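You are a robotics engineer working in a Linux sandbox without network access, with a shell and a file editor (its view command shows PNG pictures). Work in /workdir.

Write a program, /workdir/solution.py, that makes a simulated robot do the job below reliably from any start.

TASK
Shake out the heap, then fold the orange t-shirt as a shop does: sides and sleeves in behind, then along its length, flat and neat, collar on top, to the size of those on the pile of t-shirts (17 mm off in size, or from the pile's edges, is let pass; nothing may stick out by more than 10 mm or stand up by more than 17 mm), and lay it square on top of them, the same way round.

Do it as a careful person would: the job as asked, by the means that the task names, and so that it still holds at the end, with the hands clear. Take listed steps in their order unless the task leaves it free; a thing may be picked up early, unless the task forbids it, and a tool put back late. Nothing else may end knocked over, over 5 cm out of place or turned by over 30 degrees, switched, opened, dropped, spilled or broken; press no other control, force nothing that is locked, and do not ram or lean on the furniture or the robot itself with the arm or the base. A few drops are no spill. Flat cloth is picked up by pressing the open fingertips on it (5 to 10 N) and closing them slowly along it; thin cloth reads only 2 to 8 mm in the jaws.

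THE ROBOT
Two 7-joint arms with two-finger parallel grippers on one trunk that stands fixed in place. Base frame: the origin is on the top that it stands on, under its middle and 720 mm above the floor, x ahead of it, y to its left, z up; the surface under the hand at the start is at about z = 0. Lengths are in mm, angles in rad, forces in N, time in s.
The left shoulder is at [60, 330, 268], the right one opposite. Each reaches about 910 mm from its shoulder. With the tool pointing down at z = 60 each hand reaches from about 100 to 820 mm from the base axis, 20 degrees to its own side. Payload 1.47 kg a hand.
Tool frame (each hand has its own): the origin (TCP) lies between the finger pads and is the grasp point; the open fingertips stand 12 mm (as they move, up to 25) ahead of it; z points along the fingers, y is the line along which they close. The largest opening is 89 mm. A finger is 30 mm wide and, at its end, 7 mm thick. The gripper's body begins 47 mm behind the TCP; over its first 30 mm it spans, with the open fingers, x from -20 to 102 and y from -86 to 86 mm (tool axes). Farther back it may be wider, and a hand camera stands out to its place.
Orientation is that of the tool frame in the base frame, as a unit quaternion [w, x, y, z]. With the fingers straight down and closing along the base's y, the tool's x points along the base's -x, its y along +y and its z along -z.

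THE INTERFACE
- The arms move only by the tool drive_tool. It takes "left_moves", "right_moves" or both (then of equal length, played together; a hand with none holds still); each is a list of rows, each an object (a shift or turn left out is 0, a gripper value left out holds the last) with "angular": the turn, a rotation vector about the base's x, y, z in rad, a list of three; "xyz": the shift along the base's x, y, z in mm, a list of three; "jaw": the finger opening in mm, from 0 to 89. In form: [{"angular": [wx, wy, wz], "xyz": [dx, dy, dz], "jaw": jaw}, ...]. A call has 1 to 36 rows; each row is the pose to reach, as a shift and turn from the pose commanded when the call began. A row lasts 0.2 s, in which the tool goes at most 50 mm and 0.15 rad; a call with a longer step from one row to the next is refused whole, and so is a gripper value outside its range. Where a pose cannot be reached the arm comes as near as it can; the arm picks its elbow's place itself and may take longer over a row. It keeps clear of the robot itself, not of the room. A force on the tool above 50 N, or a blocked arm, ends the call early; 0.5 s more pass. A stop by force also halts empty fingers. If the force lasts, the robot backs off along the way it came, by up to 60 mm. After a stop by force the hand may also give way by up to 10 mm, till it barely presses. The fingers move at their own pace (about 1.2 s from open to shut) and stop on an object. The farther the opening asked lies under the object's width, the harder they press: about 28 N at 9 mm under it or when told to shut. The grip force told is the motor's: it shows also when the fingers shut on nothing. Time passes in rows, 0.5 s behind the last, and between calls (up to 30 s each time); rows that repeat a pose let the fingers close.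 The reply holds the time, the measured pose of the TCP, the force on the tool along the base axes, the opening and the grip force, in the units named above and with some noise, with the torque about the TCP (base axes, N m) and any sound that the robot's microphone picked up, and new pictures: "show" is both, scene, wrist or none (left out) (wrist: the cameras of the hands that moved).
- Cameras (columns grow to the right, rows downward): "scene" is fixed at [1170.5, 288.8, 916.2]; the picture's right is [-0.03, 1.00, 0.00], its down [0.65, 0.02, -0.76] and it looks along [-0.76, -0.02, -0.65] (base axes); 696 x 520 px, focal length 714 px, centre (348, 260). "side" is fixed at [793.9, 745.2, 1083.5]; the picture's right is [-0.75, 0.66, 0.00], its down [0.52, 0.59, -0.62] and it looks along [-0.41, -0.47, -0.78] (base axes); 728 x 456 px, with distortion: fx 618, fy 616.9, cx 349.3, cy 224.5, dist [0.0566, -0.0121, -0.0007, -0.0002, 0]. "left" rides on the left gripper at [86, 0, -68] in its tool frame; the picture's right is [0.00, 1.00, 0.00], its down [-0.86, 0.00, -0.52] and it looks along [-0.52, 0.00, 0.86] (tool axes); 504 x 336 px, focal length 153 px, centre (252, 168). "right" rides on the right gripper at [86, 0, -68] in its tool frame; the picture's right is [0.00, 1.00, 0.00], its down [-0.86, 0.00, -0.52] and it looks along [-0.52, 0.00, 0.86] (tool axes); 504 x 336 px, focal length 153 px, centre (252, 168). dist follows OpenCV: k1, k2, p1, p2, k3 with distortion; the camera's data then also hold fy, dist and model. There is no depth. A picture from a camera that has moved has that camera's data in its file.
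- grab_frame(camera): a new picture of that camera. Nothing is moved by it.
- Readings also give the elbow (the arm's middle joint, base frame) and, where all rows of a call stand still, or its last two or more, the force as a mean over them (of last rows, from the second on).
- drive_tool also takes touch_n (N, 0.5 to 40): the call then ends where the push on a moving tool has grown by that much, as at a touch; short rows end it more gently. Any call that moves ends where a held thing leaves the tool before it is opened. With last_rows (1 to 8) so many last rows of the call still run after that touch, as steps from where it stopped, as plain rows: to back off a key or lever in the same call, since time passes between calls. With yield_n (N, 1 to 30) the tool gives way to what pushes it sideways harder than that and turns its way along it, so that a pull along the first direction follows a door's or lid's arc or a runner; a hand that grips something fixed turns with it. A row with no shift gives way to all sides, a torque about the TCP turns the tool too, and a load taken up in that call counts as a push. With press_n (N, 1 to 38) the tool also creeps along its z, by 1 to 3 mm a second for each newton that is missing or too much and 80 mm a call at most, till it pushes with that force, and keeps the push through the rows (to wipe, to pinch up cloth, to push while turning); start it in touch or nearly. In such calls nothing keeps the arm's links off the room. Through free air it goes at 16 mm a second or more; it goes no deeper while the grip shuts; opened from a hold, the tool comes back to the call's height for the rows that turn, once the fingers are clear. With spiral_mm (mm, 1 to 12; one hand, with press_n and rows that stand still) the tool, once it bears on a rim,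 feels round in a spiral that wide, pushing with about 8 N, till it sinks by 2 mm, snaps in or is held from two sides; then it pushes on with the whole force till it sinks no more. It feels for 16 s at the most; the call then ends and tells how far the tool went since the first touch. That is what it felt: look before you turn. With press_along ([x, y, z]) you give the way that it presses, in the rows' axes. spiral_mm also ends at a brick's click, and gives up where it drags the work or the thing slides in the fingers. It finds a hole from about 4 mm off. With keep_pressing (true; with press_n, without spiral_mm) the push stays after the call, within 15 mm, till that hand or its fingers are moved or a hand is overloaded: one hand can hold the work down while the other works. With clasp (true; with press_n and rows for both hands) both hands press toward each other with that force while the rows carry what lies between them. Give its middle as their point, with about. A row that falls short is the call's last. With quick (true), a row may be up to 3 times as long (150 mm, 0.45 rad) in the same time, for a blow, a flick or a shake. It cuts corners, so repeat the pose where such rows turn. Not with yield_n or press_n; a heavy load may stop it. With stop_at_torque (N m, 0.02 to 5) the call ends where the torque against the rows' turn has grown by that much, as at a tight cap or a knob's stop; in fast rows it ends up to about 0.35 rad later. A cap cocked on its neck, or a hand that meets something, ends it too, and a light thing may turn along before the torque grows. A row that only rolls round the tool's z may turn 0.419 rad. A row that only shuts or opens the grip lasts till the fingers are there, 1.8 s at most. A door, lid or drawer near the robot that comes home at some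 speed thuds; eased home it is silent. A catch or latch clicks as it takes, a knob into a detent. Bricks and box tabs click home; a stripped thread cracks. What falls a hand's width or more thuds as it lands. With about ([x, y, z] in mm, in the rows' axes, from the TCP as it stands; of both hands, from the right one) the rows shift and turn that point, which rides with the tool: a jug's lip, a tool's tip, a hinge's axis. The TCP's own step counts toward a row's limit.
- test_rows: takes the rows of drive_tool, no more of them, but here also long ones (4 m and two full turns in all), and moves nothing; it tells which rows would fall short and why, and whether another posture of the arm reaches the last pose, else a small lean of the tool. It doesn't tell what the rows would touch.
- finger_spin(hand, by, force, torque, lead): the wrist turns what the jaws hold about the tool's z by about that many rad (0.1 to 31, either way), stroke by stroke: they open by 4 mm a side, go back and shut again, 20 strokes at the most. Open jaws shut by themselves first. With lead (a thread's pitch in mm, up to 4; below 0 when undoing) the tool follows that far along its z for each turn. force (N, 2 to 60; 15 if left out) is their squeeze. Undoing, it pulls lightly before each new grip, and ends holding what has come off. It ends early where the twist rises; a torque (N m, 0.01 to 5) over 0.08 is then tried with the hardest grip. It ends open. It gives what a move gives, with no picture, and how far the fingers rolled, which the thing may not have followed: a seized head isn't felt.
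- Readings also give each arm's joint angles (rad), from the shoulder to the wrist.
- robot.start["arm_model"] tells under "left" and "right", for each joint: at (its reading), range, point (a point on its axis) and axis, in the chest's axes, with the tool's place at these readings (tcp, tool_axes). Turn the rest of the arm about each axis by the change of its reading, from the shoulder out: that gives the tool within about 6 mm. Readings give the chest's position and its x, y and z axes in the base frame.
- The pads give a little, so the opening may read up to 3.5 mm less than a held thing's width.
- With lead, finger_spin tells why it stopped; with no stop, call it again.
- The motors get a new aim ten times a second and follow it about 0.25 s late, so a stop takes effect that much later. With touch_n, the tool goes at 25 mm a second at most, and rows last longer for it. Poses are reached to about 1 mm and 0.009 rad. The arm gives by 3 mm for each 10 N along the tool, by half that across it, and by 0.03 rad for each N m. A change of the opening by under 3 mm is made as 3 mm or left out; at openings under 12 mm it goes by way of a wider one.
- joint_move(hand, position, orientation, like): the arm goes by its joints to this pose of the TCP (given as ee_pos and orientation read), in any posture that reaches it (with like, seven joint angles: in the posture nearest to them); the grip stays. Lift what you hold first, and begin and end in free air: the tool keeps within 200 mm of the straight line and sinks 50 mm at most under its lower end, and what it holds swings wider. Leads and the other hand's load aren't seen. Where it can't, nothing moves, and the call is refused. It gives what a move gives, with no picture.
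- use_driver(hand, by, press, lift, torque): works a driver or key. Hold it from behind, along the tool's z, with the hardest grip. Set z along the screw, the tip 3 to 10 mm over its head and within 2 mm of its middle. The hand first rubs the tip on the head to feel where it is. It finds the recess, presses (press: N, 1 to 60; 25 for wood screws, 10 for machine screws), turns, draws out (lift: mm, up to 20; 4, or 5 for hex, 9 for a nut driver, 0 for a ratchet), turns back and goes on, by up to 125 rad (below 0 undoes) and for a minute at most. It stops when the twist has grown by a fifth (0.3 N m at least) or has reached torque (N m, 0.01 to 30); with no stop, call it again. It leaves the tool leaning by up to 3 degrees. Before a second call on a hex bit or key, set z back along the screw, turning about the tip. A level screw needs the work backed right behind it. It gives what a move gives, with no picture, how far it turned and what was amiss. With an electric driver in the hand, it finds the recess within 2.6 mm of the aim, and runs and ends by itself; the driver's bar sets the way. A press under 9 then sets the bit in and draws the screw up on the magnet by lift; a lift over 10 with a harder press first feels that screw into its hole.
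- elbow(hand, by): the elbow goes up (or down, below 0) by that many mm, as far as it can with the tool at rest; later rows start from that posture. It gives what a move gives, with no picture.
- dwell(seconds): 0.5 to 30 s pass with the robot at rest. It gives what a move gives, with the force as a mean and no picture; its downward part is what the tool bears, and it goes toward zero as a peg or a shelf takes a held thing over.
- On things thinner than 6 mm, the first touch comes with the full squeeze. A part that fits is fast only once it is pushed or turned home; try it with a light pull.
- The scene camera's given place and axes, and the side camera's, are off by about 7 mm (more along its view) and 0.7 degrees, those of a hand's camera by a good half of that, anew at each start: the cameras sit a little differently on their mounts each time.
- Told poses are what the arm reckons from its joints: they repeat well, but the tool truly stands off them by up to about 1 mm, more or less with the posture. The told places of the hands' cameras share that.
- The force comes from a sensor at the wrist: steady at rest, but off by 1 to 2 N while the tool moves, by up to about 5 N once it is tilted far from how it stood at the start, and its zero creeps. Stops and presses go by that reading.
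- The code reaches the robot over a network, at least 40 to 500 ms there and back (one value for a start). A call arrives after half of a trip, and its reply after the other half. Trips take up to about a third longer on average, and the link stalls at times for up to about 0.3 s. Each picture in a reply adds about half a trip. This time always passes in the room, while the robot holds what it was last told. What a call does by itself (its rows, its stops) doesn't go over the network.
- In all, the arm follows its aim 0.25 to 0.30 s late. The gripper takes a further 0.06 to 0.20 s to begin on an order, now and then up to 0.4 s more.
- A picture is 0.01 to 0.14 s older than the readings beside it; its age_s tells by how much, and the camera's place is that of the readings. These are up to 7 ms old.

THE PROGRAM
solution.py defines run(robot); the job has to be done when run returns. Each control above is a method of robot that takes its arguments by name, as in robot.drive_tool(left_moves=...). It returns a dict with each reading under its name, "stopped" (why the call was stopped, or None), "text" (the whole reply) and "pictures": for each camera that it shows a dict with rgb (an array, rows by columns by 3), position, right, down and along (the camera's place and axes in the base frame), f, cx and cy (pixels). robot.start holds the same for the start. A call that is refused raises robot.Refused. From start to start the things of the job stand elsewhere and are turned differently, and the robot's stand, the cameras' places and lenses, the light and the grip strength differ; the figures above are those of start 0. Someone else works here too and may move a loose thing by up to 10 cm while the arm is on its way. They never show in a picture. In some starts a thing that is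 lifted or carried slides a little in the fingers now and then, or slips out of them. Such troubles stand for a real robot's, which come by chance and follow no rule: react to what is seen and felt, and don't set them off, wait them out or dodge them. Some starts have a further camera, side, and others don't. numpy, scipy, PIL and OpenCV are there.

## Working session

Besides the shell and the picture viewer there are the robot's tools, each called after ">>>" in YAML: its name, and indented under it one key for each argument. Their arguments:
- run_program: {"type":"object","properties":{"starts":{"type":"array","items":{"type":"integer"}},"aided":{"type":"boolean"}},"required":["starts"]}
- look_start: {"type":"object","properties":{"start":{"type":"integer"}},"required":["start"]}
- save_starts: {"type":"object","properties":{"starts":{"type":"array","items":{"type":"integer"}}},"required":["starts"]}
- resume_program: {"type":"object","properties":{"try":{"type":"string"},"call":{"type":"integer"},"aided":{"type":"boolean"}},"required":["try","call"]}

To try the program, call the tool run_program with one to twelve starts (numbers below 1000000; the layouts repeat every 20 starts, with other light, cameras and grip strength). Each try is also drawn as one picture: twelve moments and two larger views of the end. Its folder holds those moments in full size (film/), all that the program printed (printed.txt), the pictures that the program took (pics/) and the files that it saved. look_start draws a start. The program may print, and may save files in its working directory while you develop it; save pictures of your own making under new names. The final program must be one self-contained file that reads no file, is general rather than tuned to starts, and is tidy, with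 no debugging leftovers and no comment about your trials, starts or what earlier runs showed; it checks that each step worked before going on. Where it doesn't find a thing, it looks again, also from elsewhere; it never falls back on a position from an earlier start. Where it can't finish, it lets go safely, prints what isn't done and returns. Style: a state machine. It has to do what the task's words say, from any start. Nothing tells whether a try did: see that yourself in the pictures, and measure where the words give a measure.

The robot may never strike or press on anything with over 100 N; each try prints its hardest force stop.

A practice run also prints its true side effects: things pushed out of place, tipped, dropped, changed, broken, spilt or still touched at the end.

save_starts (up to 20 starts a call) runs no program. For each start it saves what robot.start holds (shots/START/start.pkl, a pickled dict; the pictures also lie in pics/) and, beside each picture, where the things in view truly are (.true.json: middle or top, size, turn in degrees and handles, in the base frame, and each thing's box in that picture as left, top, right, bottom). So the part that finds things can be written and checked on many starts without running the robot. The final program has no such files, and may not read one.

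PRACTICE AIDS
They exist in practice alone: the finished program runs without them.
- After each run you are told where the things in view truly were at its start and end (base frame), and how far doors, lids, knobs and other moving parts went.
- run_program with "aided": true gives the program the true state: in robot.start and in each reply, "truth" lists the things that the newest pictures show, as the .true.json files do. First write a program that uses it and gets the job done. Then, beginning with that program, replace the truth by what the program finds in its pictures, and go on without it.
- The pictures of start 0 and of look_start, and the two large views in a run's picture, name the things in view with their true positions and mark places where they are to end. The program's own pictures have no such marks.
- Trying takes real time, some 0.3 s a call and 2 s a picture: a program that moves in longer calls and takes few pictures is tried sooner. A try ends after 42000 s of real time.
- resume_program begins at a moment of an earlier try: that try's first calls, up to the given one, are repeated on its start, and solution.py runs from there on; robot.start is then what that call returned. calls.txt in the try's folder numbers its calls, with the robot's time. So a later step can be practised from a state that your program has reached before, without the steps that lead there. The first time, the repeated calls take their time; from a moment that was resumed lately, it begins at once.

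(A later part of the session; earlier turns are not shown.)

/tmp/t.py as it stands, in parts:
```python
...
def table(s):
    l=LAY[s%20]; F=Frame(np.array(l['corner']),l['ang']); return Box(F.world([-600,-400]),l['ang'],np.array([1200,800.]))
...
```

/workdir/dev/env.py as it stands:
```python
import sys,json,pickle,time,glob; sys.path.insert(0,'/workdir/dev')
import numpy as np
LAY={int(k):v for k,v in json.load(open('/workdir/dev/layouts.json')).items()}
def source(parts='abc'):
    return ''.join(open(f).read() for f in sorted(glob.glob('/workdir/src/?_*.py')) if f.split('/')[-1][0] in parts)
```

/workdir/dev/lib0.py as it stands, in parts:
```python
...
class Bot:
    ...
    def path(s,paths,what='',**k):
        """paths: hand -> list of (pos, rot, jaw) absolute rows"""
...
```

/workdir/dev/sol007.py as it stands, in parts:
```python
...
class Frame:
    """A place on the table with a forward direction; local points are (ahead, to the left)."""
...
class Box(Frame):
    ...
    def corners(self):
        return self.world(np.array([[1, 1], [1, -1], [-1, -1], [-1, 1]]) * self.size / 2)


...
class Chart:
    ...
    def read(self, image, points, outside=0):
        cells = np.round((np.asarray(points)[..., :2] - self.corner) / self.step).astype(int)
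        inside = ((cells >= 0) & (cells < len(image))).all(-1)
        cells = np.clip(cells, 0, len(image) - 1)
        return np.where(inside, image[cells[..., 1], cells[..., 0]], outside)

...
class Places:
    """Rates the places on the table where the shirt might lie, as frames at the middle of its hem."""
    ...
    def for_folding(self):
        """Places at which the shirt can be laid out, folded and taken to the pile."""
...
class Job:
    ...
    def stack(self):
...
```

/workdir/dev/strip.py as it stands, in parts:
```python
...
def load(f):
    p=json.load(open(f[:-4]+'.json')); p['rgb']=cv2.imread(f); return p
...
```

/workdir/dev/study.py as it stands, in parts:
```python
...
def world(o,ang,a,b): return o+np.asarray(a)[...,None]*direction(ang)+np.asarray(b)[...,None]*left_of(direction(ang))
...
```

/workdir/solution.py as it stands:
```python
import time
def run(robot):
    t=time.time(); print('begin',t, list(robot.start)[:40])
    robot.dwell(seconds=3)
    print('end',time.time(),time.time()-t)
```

View /workdir/view/a.png

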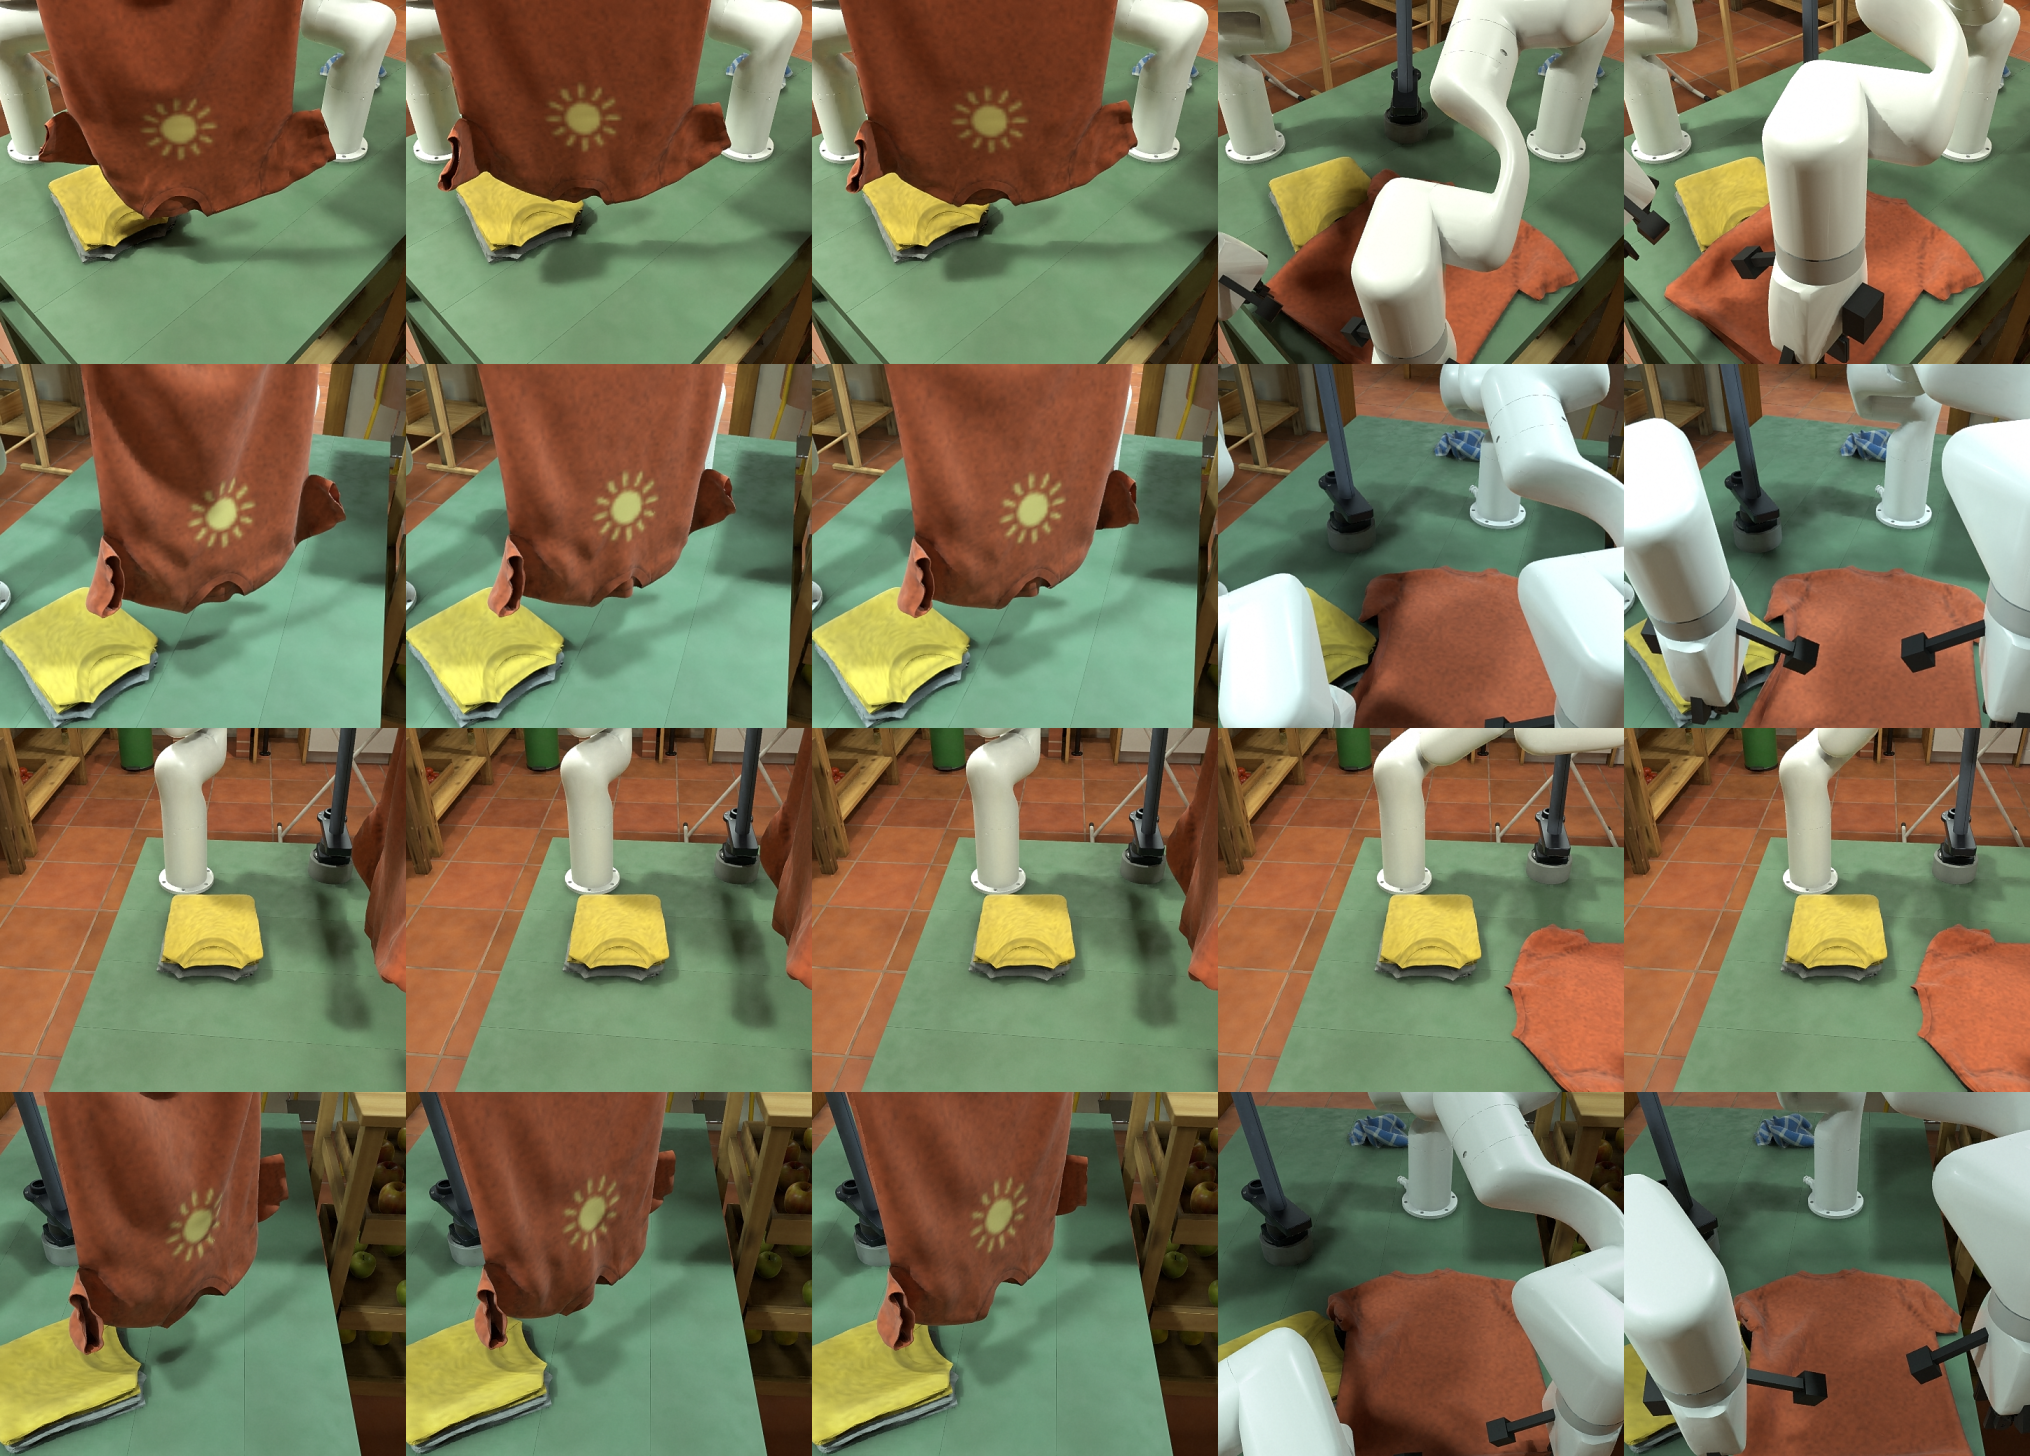

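```bash
cd /workdir; cat /tmp/q.py; echo ------; cat /tmp/u.py; echo -----; cat /tmp/f.py; cat dev/mock.py | head -150; cat /tmp/relax.py; python3 -c "
import json
L=json.load(open('dev/layouts.json'))
for k,v in L.items(): print(k,{a:(b if not isinstance(b,float) else round(b,2)) for a,b in v.items()})"; which gcc cc clang; python3 -c "import numba" 
```

```text
import sys; sys.path.insert(0,'dev')
exec(open('dev/study.py').read()); R0=Room; exec(source('defg')); Room=R0
for s in map(int,sys.argv[1:]):
    P=setup(s); l=LAY[s]; P.room.table=Box(P.room.F.world([-600,-400]),l['ang'],np.array([1200,800.])); pl=Places(P); t=time.time()
    tips=np.array(l['own'])[2:,:2]; ax=unit(tips[1]-tips[0]); tips=tips+[-20*ax,20*ax]
    F,tr,plan=pl.plan_shaking(tips,np.array([heading(ax),heading(-ax)]))
    left_far=length(tr[0][3,:2]-tips[0])<50
    print(s,'shake',np.round(F.origin),round(np.degrees(F.angle)),'left_far',left_far,why(P,plan),np.round(plan.turns,1))
    # print is up if the hand on the far tip is on the frame's right
    face_up=bool(F.local(tr[0 if left_far else 1][-1,:2])[1]<0)
    t1=time.time(); G,tr,plan=pl.plan_spreading(F.world([[10,139],[10,-139]]),F.angle,face_up)
    print('   up' if face_up else '   down','spread',np.round(G.origin),round(np.degrees(G.angle)),why(P,plan))
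    f,c=pl.folding; print('     cost',c[np.argmin(length(f.origin-G.origin)+abs(f.angle-G.angle))].round())
    for i in np.argsort(c)[:3]:
        F=Frame(f.origin[i:i+1],f.angle[i:i+1])
        print('     fold',np.round(f.origin[i]),round(np.degrees(f.angle[i])),round(c[i]),[round(pl.length_scores(F,440,d)[0]) for d in DRAGS],'lay',P.plans(lay(F.origin,F.angle))[0].margin.round())
    print('   time',round(t1-t),round(time.time()-t1))
------
import sys; sys.path.insert(0,'dev')
exec(open('dev/study.py').read()); R0=Room; exec(source('defg')); Room=R0
PL={1:(535,20,162),5:(520,30,162),14:(503,-39,144),13:(464,-43,126),2:(320,220,270),0:(225,175,270)}
for s in map(int,sys.argv[1:]):
    P=setup(s); l=LAY[s]; P.room.table=Box(P.room.F.world([-600,-400]),l['ang'],np.array([1200,800.])); pl=Places(P)
    print(s,'pile',np.round(P.pile.origin),round(np.degrees(P.pile.angle)),'table',np.round(P.room.table.corners()).tolist())
    F=Frame(np.array([PL[s][:2]],float),np.radians([PL[s][2]])); size=np.array([228.,183])
    for D in DRAGS:
        hems=[[0.,71],[0.,-71]]
        tr=hem_over_tracks(F,hems,440,D)
        packet = Box(F.world([440 - D - size[0] / 2, 0]), F.angle, size)
        beside = grid(np.array([0, 80, 160]) - D, [-FOLDED_WIDTH / 2, FOLDED_WIDTH / 2])
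        print(s,D,'half',pl.scores(tr).round(),pl.scores(tr,skews=SKEWS).round(),'stack',[pl.scores(j).round() for j in stack_jobs(packet,P.pile,*packet_grips(size))],'intr',pl._intrusions(F,beside).round().ravel())
        print('     ',why(P,P.plans(tr,skews=SKEWS)[0])[:400])
-----
import sys; sys.path.insert(0,'dev')
exec(open('dev/study.py').read()); R0=Room; exec(source('d'))
import geo
ims=[]
for d in sys.argv[1:]:
    s=int(d.split('start')[-1])%20; views=[]
    for f in sorted(glob.glob(d+'/pics/*_left.png')+glob.glob(d+'/pics/*_right.png')):
        if '/000_' in f: continue
        p=json.load(open(f[:-4]+'.json')); p['rgb']=cv2.imread(f)[:,:,::-1]; views.append((f.split('_')[-1][:-4],View(p)))
    R=Room(views[:8]); r0=R0(LAY[s]); pts=R.chart.points
    im=np.full(pts.shape[:2]+(3,),255,'u1'); im[R.table.distance(pts)<0]=(120,200,120); im[R.furniture<0]=(60,60,220); im[(r0.rack.distance(pts)<0)]//=2
    for c in((60,330),(60,-330),(0,0)): im[length(pts-c)<50]=0
    ims.append(cv2.resize(im.transpose(1,0,2)[::-1,::-1],None,fx=1.5,fy=1.5,interpolation=0))
while len(ims)%4: ims.append(ims[0]*0)
cv2.imwrite('/tmp/furn.png',np.vstack([np.hstack(ims[i:i+4]) for i in range(0,len(ims),4)]))
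"""Rough local stand-in for the robot: pinv arms, single-sheet PBD cloth, flat-shaded pictures."""
import sys,os; sys.path.insert(0,'/workdir/dev')
from env import *
exec(source('abc'))
from scipy.spatial import cKDTree
from geo import project
H=10.6; TH=6.5
def shirt_mesh():
    A,B=np.meshgrid(np.arange(0,42)*H,np.arange(-23,24)*H,indexing='ij'); b=abs(B)
    top=440-np.where(b<50,10*(1-(b/50)**2),(b-50)*.45)
    inside=(A<=top+3)&((b<160)|((A>285-(b-160)*.35)&(b<240-(440-A-80).clip(0)*.35)))
    idx=-np.ones(A.shape,int); idx[inside]=np.arange(inside.sum()); uv=np.stack([A[inside],B[inside]],1)
    def pairs(di,dj):
        I,J=np.nonzero(inside); ok=(I+di<A.shape[0])&(J+dj<A.shape[1])&(J+dj>=0); I,J=I[ok],J[ok]; ok=inside[I+di,J+dj]; I,J=I[ok],J[ok]
        par=((I//di) if di else (J//dj))%2
        return [(idx[I,J][par==k],idx[I+di,J+dj][par==k]) for k in(0,1)]
    cons=[(a,b_,k) for d,k in(((1,0),1),((0,1),1),((1,1),.6),((1,-1),.6),((2,0),.02),((0,2),.02)) for a,b_ in pairs(*d)]
    q=np.stack([idx[:-1,:-1],idx[1:,:-1],idx[1:,1:],idx[:-1,1:]],-1).reshape(-1,4)
    return uv,cons,q[(q>=0).all(1)]
class Cloth:
    def __init__(s,world):
        s.w=world; s.uv,c,s.quads=shirt_mesh(); s.cons=[(a,b,k*.5,length(s.uv[a]-s.uv[b])) for a,b,k in c]
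        s.x=at_height(s.uv,2.); s.v=np.zeros_like(s.x); s.grips={}; s.calm=0; s.n=0; s.tension={}
    def ground(s,x):
        g=np.where(s.w.table.distance(x)<0,0.,-720.); return np.where(s.w.pile.distance(x)<0,42.,g)
    def step(s,dt,tips):
        if s.calm>60 and not s.grips: return
        x0=s.x; x=x0+(s.v*(1-2.5*dt)+[0,0,-9810*dt])*dt
        if s.n%5==0:
            p=cKDTree(x).query_pairs(TH+7,output_type='ndarray'); s.pairs=p[length(s.uv[p[:,0]]-s.uv[p[:,1]])>H*1.6]
            s.g=s.ground(x0)
        s.n+=1
        for h,(ids,off,dist,c0) in s.grips.items():
            d=x-tips[h]; r=length(d); m=r>dist+2; x[m]-=d[m]*((r[m]-dist[m]-2)/r[m])[:,None]; x[ids]=tips[h]+off
        for a,b,k,l in s.cons:
            d=x[b]-x[a]; r=np.sqrt(np.einsum('ij,ij->i',d,d))+1e-6; d*=(k*(1-l/r))[:,None]; x[a]+=d; x[b]-=d
        a,b=s.pairs.T; d=x[b]-x[a]; low=(np.maximum(x[a,2],x[b,2])-s.g[a]<32)
        dz=d[:,2]; dxy=np.hypot(d[:,0],d[:,1]); r=np.hypot(dxy,dz)+1e-6
        sg=np.sign((x0[b,2]-x0[a,2]))
        pen=np.where(low,np.where(dxy<8,4.5-dz*sg,0),TH+1.5-r); m=pen>0
        if m.any():
            a,b,d,pen,low,sg,r=a[m],b[m],d[m],pen[m],low[m],sg[m],r[m]; n=np.where(low[:,None],sg[:,None]*UP,d/r[:,None]); pen=np.minimum(pen,1.)
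            rel=(x[b]-x0[b])-(x[a]-x0[a]); rel-=n*(rel*n).sum(1)[:,None]; rel*=np.minimum(1,.6*pen/(length(rel)+1e-9))[:,None]
            c=(n*pen[:,None]-rel)*.5; cnt=np.maximum(np.bincount(a,minlength=len(x))+np.bincount(b,minlength=len(x)),1)
            for k in range(3): x[:,k]+=(np.bincount(b,c[:,k],len(x))-np.bincount(a,c[:,k],len(x)))/cnt
        pen=s.g+2-x[:,2]; m=(pen>0)&(pen<12); t=x[m,:2]-x0[m,:2]; x[m,:2]-=t*np.minimum(1,.9*pen[m]/(length(t)+1e-9))[:,None]; x[m,2]+=np.minimum(pen[m],1.5)
        m=pen>=12; x[m,:2]=x0[m,:2]; m&=s.g>1; x[m,2]=np.maximum(x[m,2],2)
        if s.n%2==0:
            for c,r in(((60,330),55),((60,-330),55),((0,0),45)):
                d=x[:,:2]-c; q=length(d); m=(q<r)&(x[:,2]<(300 if r>50 else 90)); x[m,:2]=c+d[m]*(r/q[m])[:,None]
        for h,(ids,off,dist,c0) in s.grips.items(): x[ids]=tips[h]+off
        s.v=np.clip((x-x0)/dt,-3000,3000); s.x=x; s.calm=s.calm+(1 if np.percentile(abs(s.v),98)<25 else .3) if not s.grips else 0
    def grip(s,h,tip,R,opening):
        loc=(s.x-tip)@R; m=(abs(loc[:,0])<15)&(abs(loc[:,1])<max(opening/2-4,10))&(abs(s.x[:,2]-tip[2])<28)
        if not m.any(): return 0
        ids=np.flatnonzero(m); D=length(s.uv[ids][:,None]-s.uv[ids][None]); keep=[]
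        for i in np.argsort(length(loc[ids,:2])):
            if all(D[i,k]>35 for k in keep): keep.append(i)
        ids=ids[keep]; off=(s.x[ids]-tip)*[1,1,0]+(s.x[ids,2:]-s.x[ids,2].min())*UP*.5
        s.grips[h]=(ids,off,(length(s.uv[:,None]-s.uv[ids][None])+length(off)).min(1),tip); s.calm=0
        return 3.2*len(ids)
    def slack(s,tips):
        if len(s.grips)<2: return 99
        a,b=(s.grips[h][0] for h in HANDS); return length(s.uv[a][:,None]-s.uv[b][None]).min()+12-length(tips['left']-tips['right'])
class Refused(Exception): pass
class World:
    def __init__(s,l):
        s.F=Frame(np.array(l['corner']),l['ang']); s.table=Box(s.F.world([-600,-400]),l['ang'],np.array([1200,800.]))
        s.rack=Box(s.F.world([-531-300,357]),l['ang'],np.array([600,700.]),291); s.pile=Box(np.array(l['pile'],float),np.radians(l['pyaw']+90),np.array([216,178.]),42)
class Robot:
    Refused=Refused
    def __init__(s,n,out,state='heap',slip=0.):
        s.rng=np.random.default_rng(n); l=LAY[n%20]; s.w=World(l); s.out=out; os.makedirs(out+'/pics',exist_ok=True); s.slip=slip
        for f in glob.glob(out+'/pics/*'): os.remove(f)
        d=pickle.load(open(f'/workdir/shots/{n%20}/start.pkl','rb')); s.P=Planner(d); s.arms=s.P.arms; s.fixed={c:d['pictures'][c] for c in('scene','side') if c in d['pictures']}
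        s.q={h:np.array(d[h+'_joint angles']) for h in HANDS}; s.cmd={h:s.fk(h) for h in HANDS}; s.jaw={h:89. for h in HANDS}; s.aim=dict(s.jaw); s.held={h:0 for h in HANDS}; s.open0=dict(s.jaw)
        s.mount={h:s.rng.normal(size=6)*[2.3,2.3,2.3,.005,.005,.005] for h in HANDS}; s.t=0; s.active=0; s.n=0; s.worst=(99,''); s.cloth=Cloth(s.w); s.cast=s.rng.uniform(.93,1.07,3)
        s.heap(l,state); s.start={**s.reply(None),'arm_model':d['arm_model'],'chest position':d['chest position'],'chest axes':d['chest axes']}
        s.start['pictures']={c:s.render(c) for c in list(HANDS)+list(s.fixed)}
    def heap(s,l,state):
        c=s.cloth; own=np.array(l['own'],float)[:,:2]; ax=own[2]-own[3]; F=Frame((own[2]+own[3])/2,heading(ax)-np.pi/2)
        f='/workdir/dev/heap_%s.npy'%state
        if not os.path.exists(f):
            w=c.w; c.w=World(dict(corner=[600,400],ang=0,pile=[-500,0],pyaw=0)); rng=np.random.default_rng(1)
            a,b=c.uv.T; a0=340; k=np.clip((abs(b)-150)/60,0,1)
            ph=b/34.; bb=b*.33+np.sign(b)*np.clip(abs(b)-170,0,99)*.35; aa=(a-a0)
            tri=lambda t,p:abs((t/p-.25)%1-.5)*p-p/4
            c.x=np.stack([300+tri(aa+20,200)*.95,bb,25+20*np.sin(ph*2.6)*(1-k)+(440-a)*.12*(1-k)],1) if state=='heap' else np.stack([300+tri(a,330)*.9+15*np.sin(b/30),tri(b+a*.4,380)*.9,20+a*.15+(b+240)*.1],1)
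            for i in range(500): c.calm=0; c.step(.003,{}); c.v*=.9
            np.save(f,c.x-[300,0,0]); c.w=w
        x=np.load(f); c.x=at_height(F.world(x[:,:2]*[1,1]),x[:,2]); c.v*=0; c.calm=99
    def fk(s,h): p,R=s.arms[h].pose(s.q[h][None]); return p[0],R[0]
    def tip(s,h):
        p,R=s.fk(h); return p+R[:,2]*(25-13*(s.jaw[h]/89)**2)
    def support(s,h):
        t=s.tip(h); R=s.fk(h)[1]; low=t[2]-abs(R[2,0])*15-abs(R[2,1])*s.jaw[h]/2; x=s.cloth.x; loc=(x-t)@R
        m=(abs(loc[:,0])<17)&(abs(abs(loc[:,1])-s.jaw[h]/2)<9)&(x[:,2]<70); g=float(s.cloth.ground(t[None])[0])
        return max(0,g+(min(3.5*m.sum()/4,14) if m.any() and not s.held[h] else 0)-low)*2.2
    def force(s,h):
        f=np.array([0,0,s.support(h)]); tips={k:s.tip(k) for k in HANDS}; sl=s.cloth.slack(tips)
        if sl<0: f=f+unit(tips[other_hand(h)]-tips[h])*-sl*.35
        return f
    def reply(s,stopped):
        r={'stopped':stopped,'text':'','t':round(s.t,1),'pictures':{},'truth':s.truth()}
        for h in HANDS:
            p,R=s.fk(h); x,y,z,w=Rotation.from_matrix(R).as_quat(); f=s.force(h)
            r.update({h+'_ee_pos':np.round(p+UP*f[2]/2.2,1).tolist(),h+'_orientation':[w,x,y,z],h+'_width':round(s.jaw[h],1),h+'_wrist_force':np.round(f+s.rng.normal(size=3)*.25,1).tolist(),h+'_joint angles':np.round(s.q[h],3).tolist()})
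        return r
    def truth(s):
        c=s.cloth; g=lambda a,b:np.round(c.x[np.argmin(length(c.uv-[a,b]))]).tolist()
        return [dict(name='orange t-shirt',centre=np.round(c.x.mean(0)).tolist(),own_corners=[g(0,-159),g(0,159),g(360,240),g(360,-240)],neck=g(430,0),top_z=round(c.x[:,2].max()),lies_open=0,corners=[])]
    def check(s):
        B={h:s.arms[h].balls(s.q[h]) for h in HANDS}; G=[(float(ball_gap(B['left'],s.arms['left'].radii,B['right'],s.arms['right'].radii)),'arms')]
        for h in HANDS:
            A=s.arms[h]; m=A.ball_link>=2; c,r=B[h][m],A.radii[m]
            G+=[(float(np.maximum(s.w.rack.distance(c)-r,c[:,2]-r-291).min()),h+' rack'),(float(ball_gap(c,r,*s.P.post)),h+' post'),(float(A.self_gap(B[h])),h+' self'),(float(np.maximum(s.w.pile.distance(c)-r,c[:,2]-r-42)[:-2].min()),h+' pile')]
        g=min(G)
        if g[0]<s.worst[0]: s.worst=(round(g[0]),g[1],s.n)
    def run_for(s,T,before):
        now={h:s.tip(h) for h in HANDS}; n=max(1,int(T/.003)); s.t+=T
        if s.cloth.grips or s.cloth.calm<=60: s.active+=T
        for i in range(n): s.cloth.step(.003,{h:before[h]+(now[h]-before[h])*(i+1)/n for h in HANDS})
    def fingers(s,T):
        left=None
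        for h in HANDS:
            if s.aim[h]>=s.jaw[h] and s.aim[h]>29: s.open0[h]=s.aim[h]
            s.jaw[h]=max(s.jaw[h]+np.clip(s.aim[h]-s.jaw[h],-75*T,75*T),s.held[h] if s.aim[h]<12 else 0)
            if s.held[h] and s.aim[h]>20 and s.jaw[h]>18: s.held[h]=0; s.cloth.grips.pop(h); s.open0[h]=s.jaw[h]
            if not s.held[h] and s.aim[h]<12 and s.jaw[h]<18 and s.open0[h]>20:
                if s.support(h)>2 or s.tip(h)[2]>80: s.held[h]=s.cloth.grip(h,s.tip(h),s.fk(h)[1],s.open0[h])
                s.open0[h]=0; s.jaw[h]=max(s.jaw[h],s.held[h])
            if s.held[h] and (s.rng.random()<s.slip*T or s.cloth.slack({k:s.tip(k) for k in HANDS})<-40): s.held[h]=0; s.cloth.grips.pop(h); s.jaw[h]=0; left=h
        return left
    def drive_tool(s,left_moves=None,right_moves=None,touch_n=None,press_n=None,press_along=None,quick=False,show=None):
        rows={h:m for h,m in(('left',left_moves),('right',right_moves)) if m}; n=len(next(iter(rows.values()))); json.dumps(rows)
        if not 1<=n<=36 or any(len(m)!=n for m in rows.values()): raise Refused('rows')
        k=3 if quick else 1; path={}
        for h,m in rows.items():
            P=np.array([[0,0,0]]+[r.get('xyz',[0,0,0]) for r in m],float); W=Rotation.from_rotvec([[0,0,0]]+[r.get('angular',[0,0,0]) for r in m])
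            if length(np.diff(P,axis=0)).max()>50*k+1e-6 or (W[1:]*W[:-1].inv()).magnitude().max()>.15*k: print('MOCK: step too long'); raise Refused('step too long')
            path[h]=(P+s.cmd[h][0],W.as_matrix()@s.cmd[h][1])
        s.n+=1; stopped=None; f0={h:s.force(h) for h in rows}; creep={h:0 for h in rows}
        for i in range(n):
            T=.2; step=max(length(P[i+1]-P[i]) for P,_ in path.values())
            for h,m in rows.items():
                if 'jaw' in m[i]: s.aim[h]=m[i]['jaw']
            if touch_n: T=max(T,step/25)
            if step<1e-3: T=max([T]+[abs(s.aim[h]-s.jaw[h])/75 for h in rows])
            sub=int(np.ceil(T/.1))
            for j in range(sub):
Job.fit_to_fold=lambda s,p,b: lies_open(p,b) or s.spreads>=2
_ps=Places.plan_shaking; _pp=Places.plan_spreading; _last={}
def _a(s,*a): r=_ps(s,*a); _last['p']=r[0]; _last['k']=.75; return r
def _b(s,*a): r=_pp(s,*a); _last['p']=r[0]; _last['k']=1; return r
Places.plan_shaking=_a; Places.plan_spreading=_b
_sl=Job.shake_and_lay
def _c(s,*a):
    try: _sl(s,*a)
    finally:
        c=s.hands.robot._r.cloth; p=_last['p']; x=p.world(c.uv*[_last['k'],-1]); c.x=at_height(x,np.maximum(c.ground(at_height(x,0)),0)+2); c.v*=0; c.calm=99
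Job.shake_and_lay=_c
def _b2(s,grips,inward,up):
    r=_b(s,grips,inward,up)
    if r[2].margin<TIGHTEST:
        f,c=s.folding
        for i in np.argsort(c)[:12]:
            G=Frame(f.origin[i],f.angle[i]); sides=np.array(SIDES)*(-1 if up else 1)
            pl=s.planner.best_plan([hem_tracks(grips[::o],inward,G,sides[::o]) for o in(1,-1)],orders=[HANDS],skews=SKEWS)[1]
            print(np.round(G.origin),round(np.degrees(G.angle)),round(c[i]),round(pl.margin),why(s.planner,pl))
        R=s.planner.room; cv2.imwrite('/tmp/furn.png',np.clip(R.furniture+5,0,255).astype('u1'))
        print('table',R.table.corners().round().tolist())
        raise SystemExit
    return r
Places.plan_spreading=_b2
0 {'corner': [607.0, 417.0], 'ang': 0.01, 'pile': [435.0, -16.0], 'pyaw': -2.0, 'grey': [445.0, -5.0], 'gyaw': -5.0, 'heap': [413.0, 303.0], 'own': [[420.0, 224.0, 1.0], [410.0, 296.0, 1.0], [511.0, 355.0, 1.0], [338.0, 246.0, 1.0]], 'neck': [434.0, 387.0, 5.0]}
1 {'corner': [725.0, -1.0], 'ang': -0.8, 'pile': [268.0, -135.0], 'pyaw': -57.0, 'grey': [282.0, -138.0], 'gyaw': -59.0, 'heap': [534.0, 1.0], 'own': [[481.0, -58.0, 1.0], [526.0, -1.0, 1.0], [638.0, -34.0, 1.0], [440.0, 16.0, 1.0]], 'neck': [609.0, 44.0, 5.0]}
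2 {'corner': [819.0, 416.0], 'ang': -0.01, 'pile': [664.0, 16.0], 'pyaw': 2.0, 'grey': [670.0, 26.0], 'gyaw': -1.0, 'heap': [658.0, 272.0], 'own': [[683.0, 196.0, 1.0], [656.0, 264.0, 1.0], [741.0, 345.0, 1.0], [598.0, 199.0, 1.0]], 'neck': [658.0, 359.0, 5.0]}
3 {'corner': [608.0, 412.0], 'ang': 0.0, 'pile': [405.0, 4.0], 'pyaw': 0.0, 'grey': [414.0, 14.0], 'gyaw': -2.0, 'heap': [400.0, 286.0], 'own': [[406.0, 207.0, 1.0], [396.0, 279.0, 1.0], [497.0, 338.0, 1.0], [324.0, 229.0, 1.0]], 'neck': [420.0, 370.0, 5.0]}
4 {'corner': [650.0, 69.0], 'ang': -0.79, 'pile': [220.0, -87.0], 'pyaw': -24.0, 'grey': [231.0, -79.0], 'gyaw': -26.0, 'heap': [443.0, 93.0], 'own': [[381.0, 44.0, 1.0], [436.0, 92.0, 1.0], [541.0, 41.0, 1.0], [354.0, 125.0, 1.0]], 'neck': [525.0, 123.0, 5.0]}
5 {'corner': [795.0, -64.0], 'ang': -0.79, 'pile': [368.0, -212.0], 'pyaw': -37.0, 'grey': [378.0, -204.0], 'gyaw': -39.0, 'heap': [548.0, -10.0], 'own': [[510.0, -79.0, 1.0], [542.0, -13.0, 1.0], [658.0, -20.0, 1.0], [454.0, -15.0, 1.0]], 'neck': [612.0, 49.0, 5.0]}
6 {'corner': [648.0, 3.0], 'ang': -0.78, 'pile': [244.0, -190.0], 'pyaw': -53.0, 'grey': [261.0, -194.0], 'gyaw': -55.0, 'heap': [412.0, 58.0], 'own': [[366.0, -7.0, 1.0], [405.0, 55.0, 1.0], [520.0, 35.0, 1.0], [317.0, 62.0, 1.0]], 'neck': [482.0, 109.0, 5.0]}
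7 {'corner': [812.0, 408.0], 'ang': 0.0, 'pile': [612.0, 12.0], 'pyaw': 20.0, 'grey': [614.0, 25.0], 'gyaw': 18.0, 'heap': [668.0, 273.0], 'own': [[681.0, 195.0, 1.0], [666.0, 266.0, 1.0], [761.0, 333.0, 1.0], [598.0, 210.0, 1.0]], 'neck': [682.0, 359.0, 5.0]}
8 {'corner': [720.0, -2.0], 'ang': -0.79, 'pile': [276.0, -172.0], 'pyaw': -12.0, 'grey': [287.0, -167.0], 'gyaw': -15.0, 'heap': [519.0, 0.0], 'own': [[472.0, -64.0, 1.0], [512.0, -3.0, 1.0], [627.0, -25.0, 1.0], [425.0, 7.0, 1.0]], 'neck': [590.0, 50.0, 5.0]}
9 {'corner': [728.0, 1.0], 'ang': -0.79, 'pile': [270.0, -174.0], 'pyaw': -50.0, 'grey': [286.0, -177.0], 'gyaw': -53.0, 'heap': [485.0, 63.0], 'own': [[427.0, 9.0, 1.0], [477.0, 62.0, 1.0], [587.0, 20.0, 1.0], [393.0, 86.0, 1.0]], 'neck': [563.0, 101.0, 5.0]}
10 {'corner': [726.0, 5.0], 'ang': -0.78, 'pile': [287.0, -195.0], 'pyaw': -47.0, 'grey': [302.0, -196.0], 'gyaw': -50.0, 'heap': [516.0, 28.0], 'own': [[466.0, -34.0, 1.0], [508.0, 26.0, 1.0], [622.0, -1.0, 1.0], [421.0, 39.0, 1.0]], 'neck': [588.0, 75.0, 5.0]}
11 {'corner': [723.0, 3.0], 'ang': -0.79, 'pile': [269.0, -192.0], 'pyaw': -74.0, 'grey': [277.0, -194.0], 'gyaw': -76.0, 'heap': [450.0, 73.0], 'own': [[392.0, 19.0, 1.0], [443.0, 71.0, 1.0], [551.0, 27.0, 1.0], [359.0, 98.0, 1.0]], 'neck': [530.0, 108.0, 5.0]}
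12 {'corner': [724.0, 2.0], 'ang': -0.79, 'pile': [278.0, -159.0], 'pyaw': -68.0, 'grey': [285.0, -160.0], 'gyaw': -71.0, 'heap': [526.0, -9.0], 'own': [[477.0, -72.0, 1.0], [519.0, -12.0, 1.0], [633.0, -38.0, 1.0], [432.0, 1.0, 1.0]], 'neck': [599.0, 38.0, 5.0]}
13 {'corner': [664.0, -465.0], 'ang': -1.57, 'pile': [268.0, -253.0], 'pyaw': -87.0, 'grey': [281.0, -259.0], 'gyaw': -89.0, 'heap': [532.0, -255.0], 'own': [[454.0, -270.0, 1.0], [525.0, -253.0, 1.0], [593.0, -347.0, 1.0], [468.0, -186.0, 1.0]], 'neck': [618.0, -268.0, 5.0]}
14 {'corner': [650.0, -0.0], 'ang': -0.79, 'pile': [225.0, -164.0], 'pyaw': -39.0, 'grey': [237.0, -157.0], 'gyaw': -42.0, 'heap': [459.0, 12.0], 'own': [[392.0, -29.0, 1.0], [452.0, 12.0, 1.0], [550.0, -51.0, 1.0], [374.0, 54.0, 1.0]], 'neck': [544.0, 32.0, 5.0]}
15 {'corner': [726.0, -0.0], 'ang': -0.79, 'pile': [302.0, -214.0], 'pyaw': -45.0, 'grey': [315.0, -213.0], 'gyaw': -47.0, 'heap': [445.0, 65.0], 'own': [[399.0, 1.0, 1.0], [438.0, 62.0, 1.0], [553.0, 42.0, 1.0], [351.0, 71.0, 1.0]], 'neck': [515.0, 117.0, 5.0]}
16 {'corner': [728.0, 2.0], 'ang': -0.79, 'pile': [265.0, -213.0], 'pyaw': -35.0, 'grey': [274.0, -203.0], 'gyaw': -38.0, 'heap': [543.0, 19.0], 'own': [[492.0, -42.0, 1.0], [536.0, 17.0, 1.0], [649.0, -12.0, 1.0], [449.0, 32.0, 1.0]], 'neck': [617.0, 65.0, 5.0]}
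17 {'corner': [652.0, 2.0], 'ang': -0.79, 'pile': [200.0, -139.0], 'pyaw': -28.0, 'grey': [210.0, -129.0], 'gyaw': -31.0, 'heap': [447.0, 31.0], 'own': [[400.0, -33.0, 1.0], [440.0, 28.0, 1.0], [555.0, 5.0, 1.0], [353.0, 38.0, 1.0]], 'neck': [519.0, 81.0, 5.0]}
18 {'corner': [794.0, -64.0], 'ang': -0.79, 'pile': [382.0, -213.0], 'pyaw': -40.0, 'grey': [394.0, -206.0], 'gyaw': -42.0, 'heap': [595.0, -60.0], 'own': [[553.0, -128.0, 1.0], [588.0, -64.0, 1.0], [704.0, -76.0, 1.0], [501.0, -61.0, 1.0]], 'neck': [662.0, -4.0, 5.0]}
19 {'corner': [792.0, -66.0], 'ang': -0.79, 'pile': [318.0, -224.0], 'pyaw': -51.0, 'grey': [334.0, -228.0], 'gyaw': -53.0, 'heap': [581.0, -48.0], 'own': [[517.0, -95.0, 1.0], [573.0, -49.0, 1.0], [676.0, -103.0, 1.0], [492.0, -14.0, 1.0]], 'neck': [663.0, -21.0, 5.0]}which: no gcc in (/usr/local/sbin:/usr/local/bin:/usr/sbin:/usr/bin:/sbin:/bin)
which: no cc in (/usr/local/sbin:/usr/local/bin:/usr/sbin:/usr/bin:/sbin:/bin)
which: no clang in (/usr/local/sbin:/usr/local/bin:/usr/sbin:/usr/bin:/sbin:/bin)
Traceback (most recent call last):
  File "<string>", line 1, in <module>
    import numba
ModuleNotFoundError: No module named 'numba'
```

```bash
cd /workdir; cat > dev/plot.py <<'E'
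import sys; sys.path.insert(0,'/workdir/dev')
exec(open('/workdir/dev/study.py').read()); R0=Room; exec(source('defg')); Room=R0
_setup=setup
def setup(s):
    P=_setup(s); l=LAY[s]; P.room.table=Box(P.room.F.world([-600,-400]),l['ang'],np.array([1200,800.]))
    P.room.rack=Box(P.room.F.world([-531-400+25,357]),l['ang'],np.array([800,714.])); return P
SH=np.array([[0,159],[265,159],[265,180],[315,233],[390,160],[440,52],[412,0]]); SH=np.vstack([SH,SH[-2::-1]*[1,-1]])
def draw(P,frames=(),pts=(),k=.36,title=''):
    px=lambda p:np.round(np.stack([(620-np.asarray(p)[...,1])*k,(880-np.asarray(p)[...,0])*k],-1)).astype('i4')
    im=np.full((int(1130*k),int(1240*k),3),255,'u1')
    cv2.fillPoly(im,[px(P.room.table.corners())],(170,220,170)); cv2.fillPoly(im,[px(P.room.rack.corners())],(120,150,190)); cv2.fillPoly(im,[px(P.pile.corners())],(60,220,240))
    cv2.arrowedLine(im,tuple(map(int,px(P.pile.origin))),tuple(map(int,px(P.pile.world([90,0])))),(0,0,0),1)
    for c,r in(((60,330),63),((60,-330),63),((0,0),46),((-48,0),26)): cv2.circle(im,tuple(map(int,px(c))),int(r*k),(60,60,60),-1)
    for c in((60,330),(60,-330)): cv2.circle(im,tuple(map(int,px(c))),int(700*k),(150,150,150),1)
    for F,col in zip(frames,[(0,60,220),(200,0,0),(160,0,160),(0,120,0)]*9):
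        cv2.polylines(im,[px(F.world(SH))],True,col,1,cv2.LINE_AA)
    for p in pts: cv2.circle(im,tuple(map(int,px(p))),2,(0,0,0),-1)
    cv2.putText(im,title,(3,14),0,.5,(0,0,0),1); return im
def sheet(ims,out,n=4):
    ims=list(ims)
    while len(ims)%n: ims.append(ims[0]*0+255)
    cv2.imwrite(out,np.vstack([np.hstack(ims[i:i+n]) for i in range(0,len(ims),n)]))
E
cat > /tmp/a.py <<'E'
exec(open('/workdir/dev/plot.py').read())
ims=[]
for s in (0,3,2,7,13,1,8,11,6,17,4,5):
    P=setup(s); t=time.time(); f,c=Places(P).for_folding(); i=np.argsort(c)[:1]
    print(s,np.round(f.origin[i]),np.degrees(f.angle[i]),c[i].round(),round(time.time()-t))
    ims.append(draw(P,[Frame(f.origin[j],f.angle[j]) for j in i],title=str(s)))
sheet(ims,'view/a.png')
E
export OMP_NUM_THREADS=1 OPENBLAS_NUM_THREADS=1; python3 /tmp/a.py
```

```text
0 [[604. 233.]] [186.] [58.] 39
3 [[605. 225.]] [180.] [50.] 37
2 [[332. 159.]] [276.] [-18.] 36
7 [[326. 110.]] [258.] [-14.] 35
13 [[206.  -6.]] [66.] [-18.] 38
1 [[510.  59.]] [168.] [28.] 35
8 [[563. -84.]] [144.] [10.] 30
11 [[563. -84.]] [144.] [-4.] 31
6 [[480.  29.]] [168.] [72.] 32
17 [[533. -84.]] [144.] [101.] 31
4 [[495.  74.]] [168.] [82.] 30
5 [[589.   7.]] [174.] [52.] 27
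```

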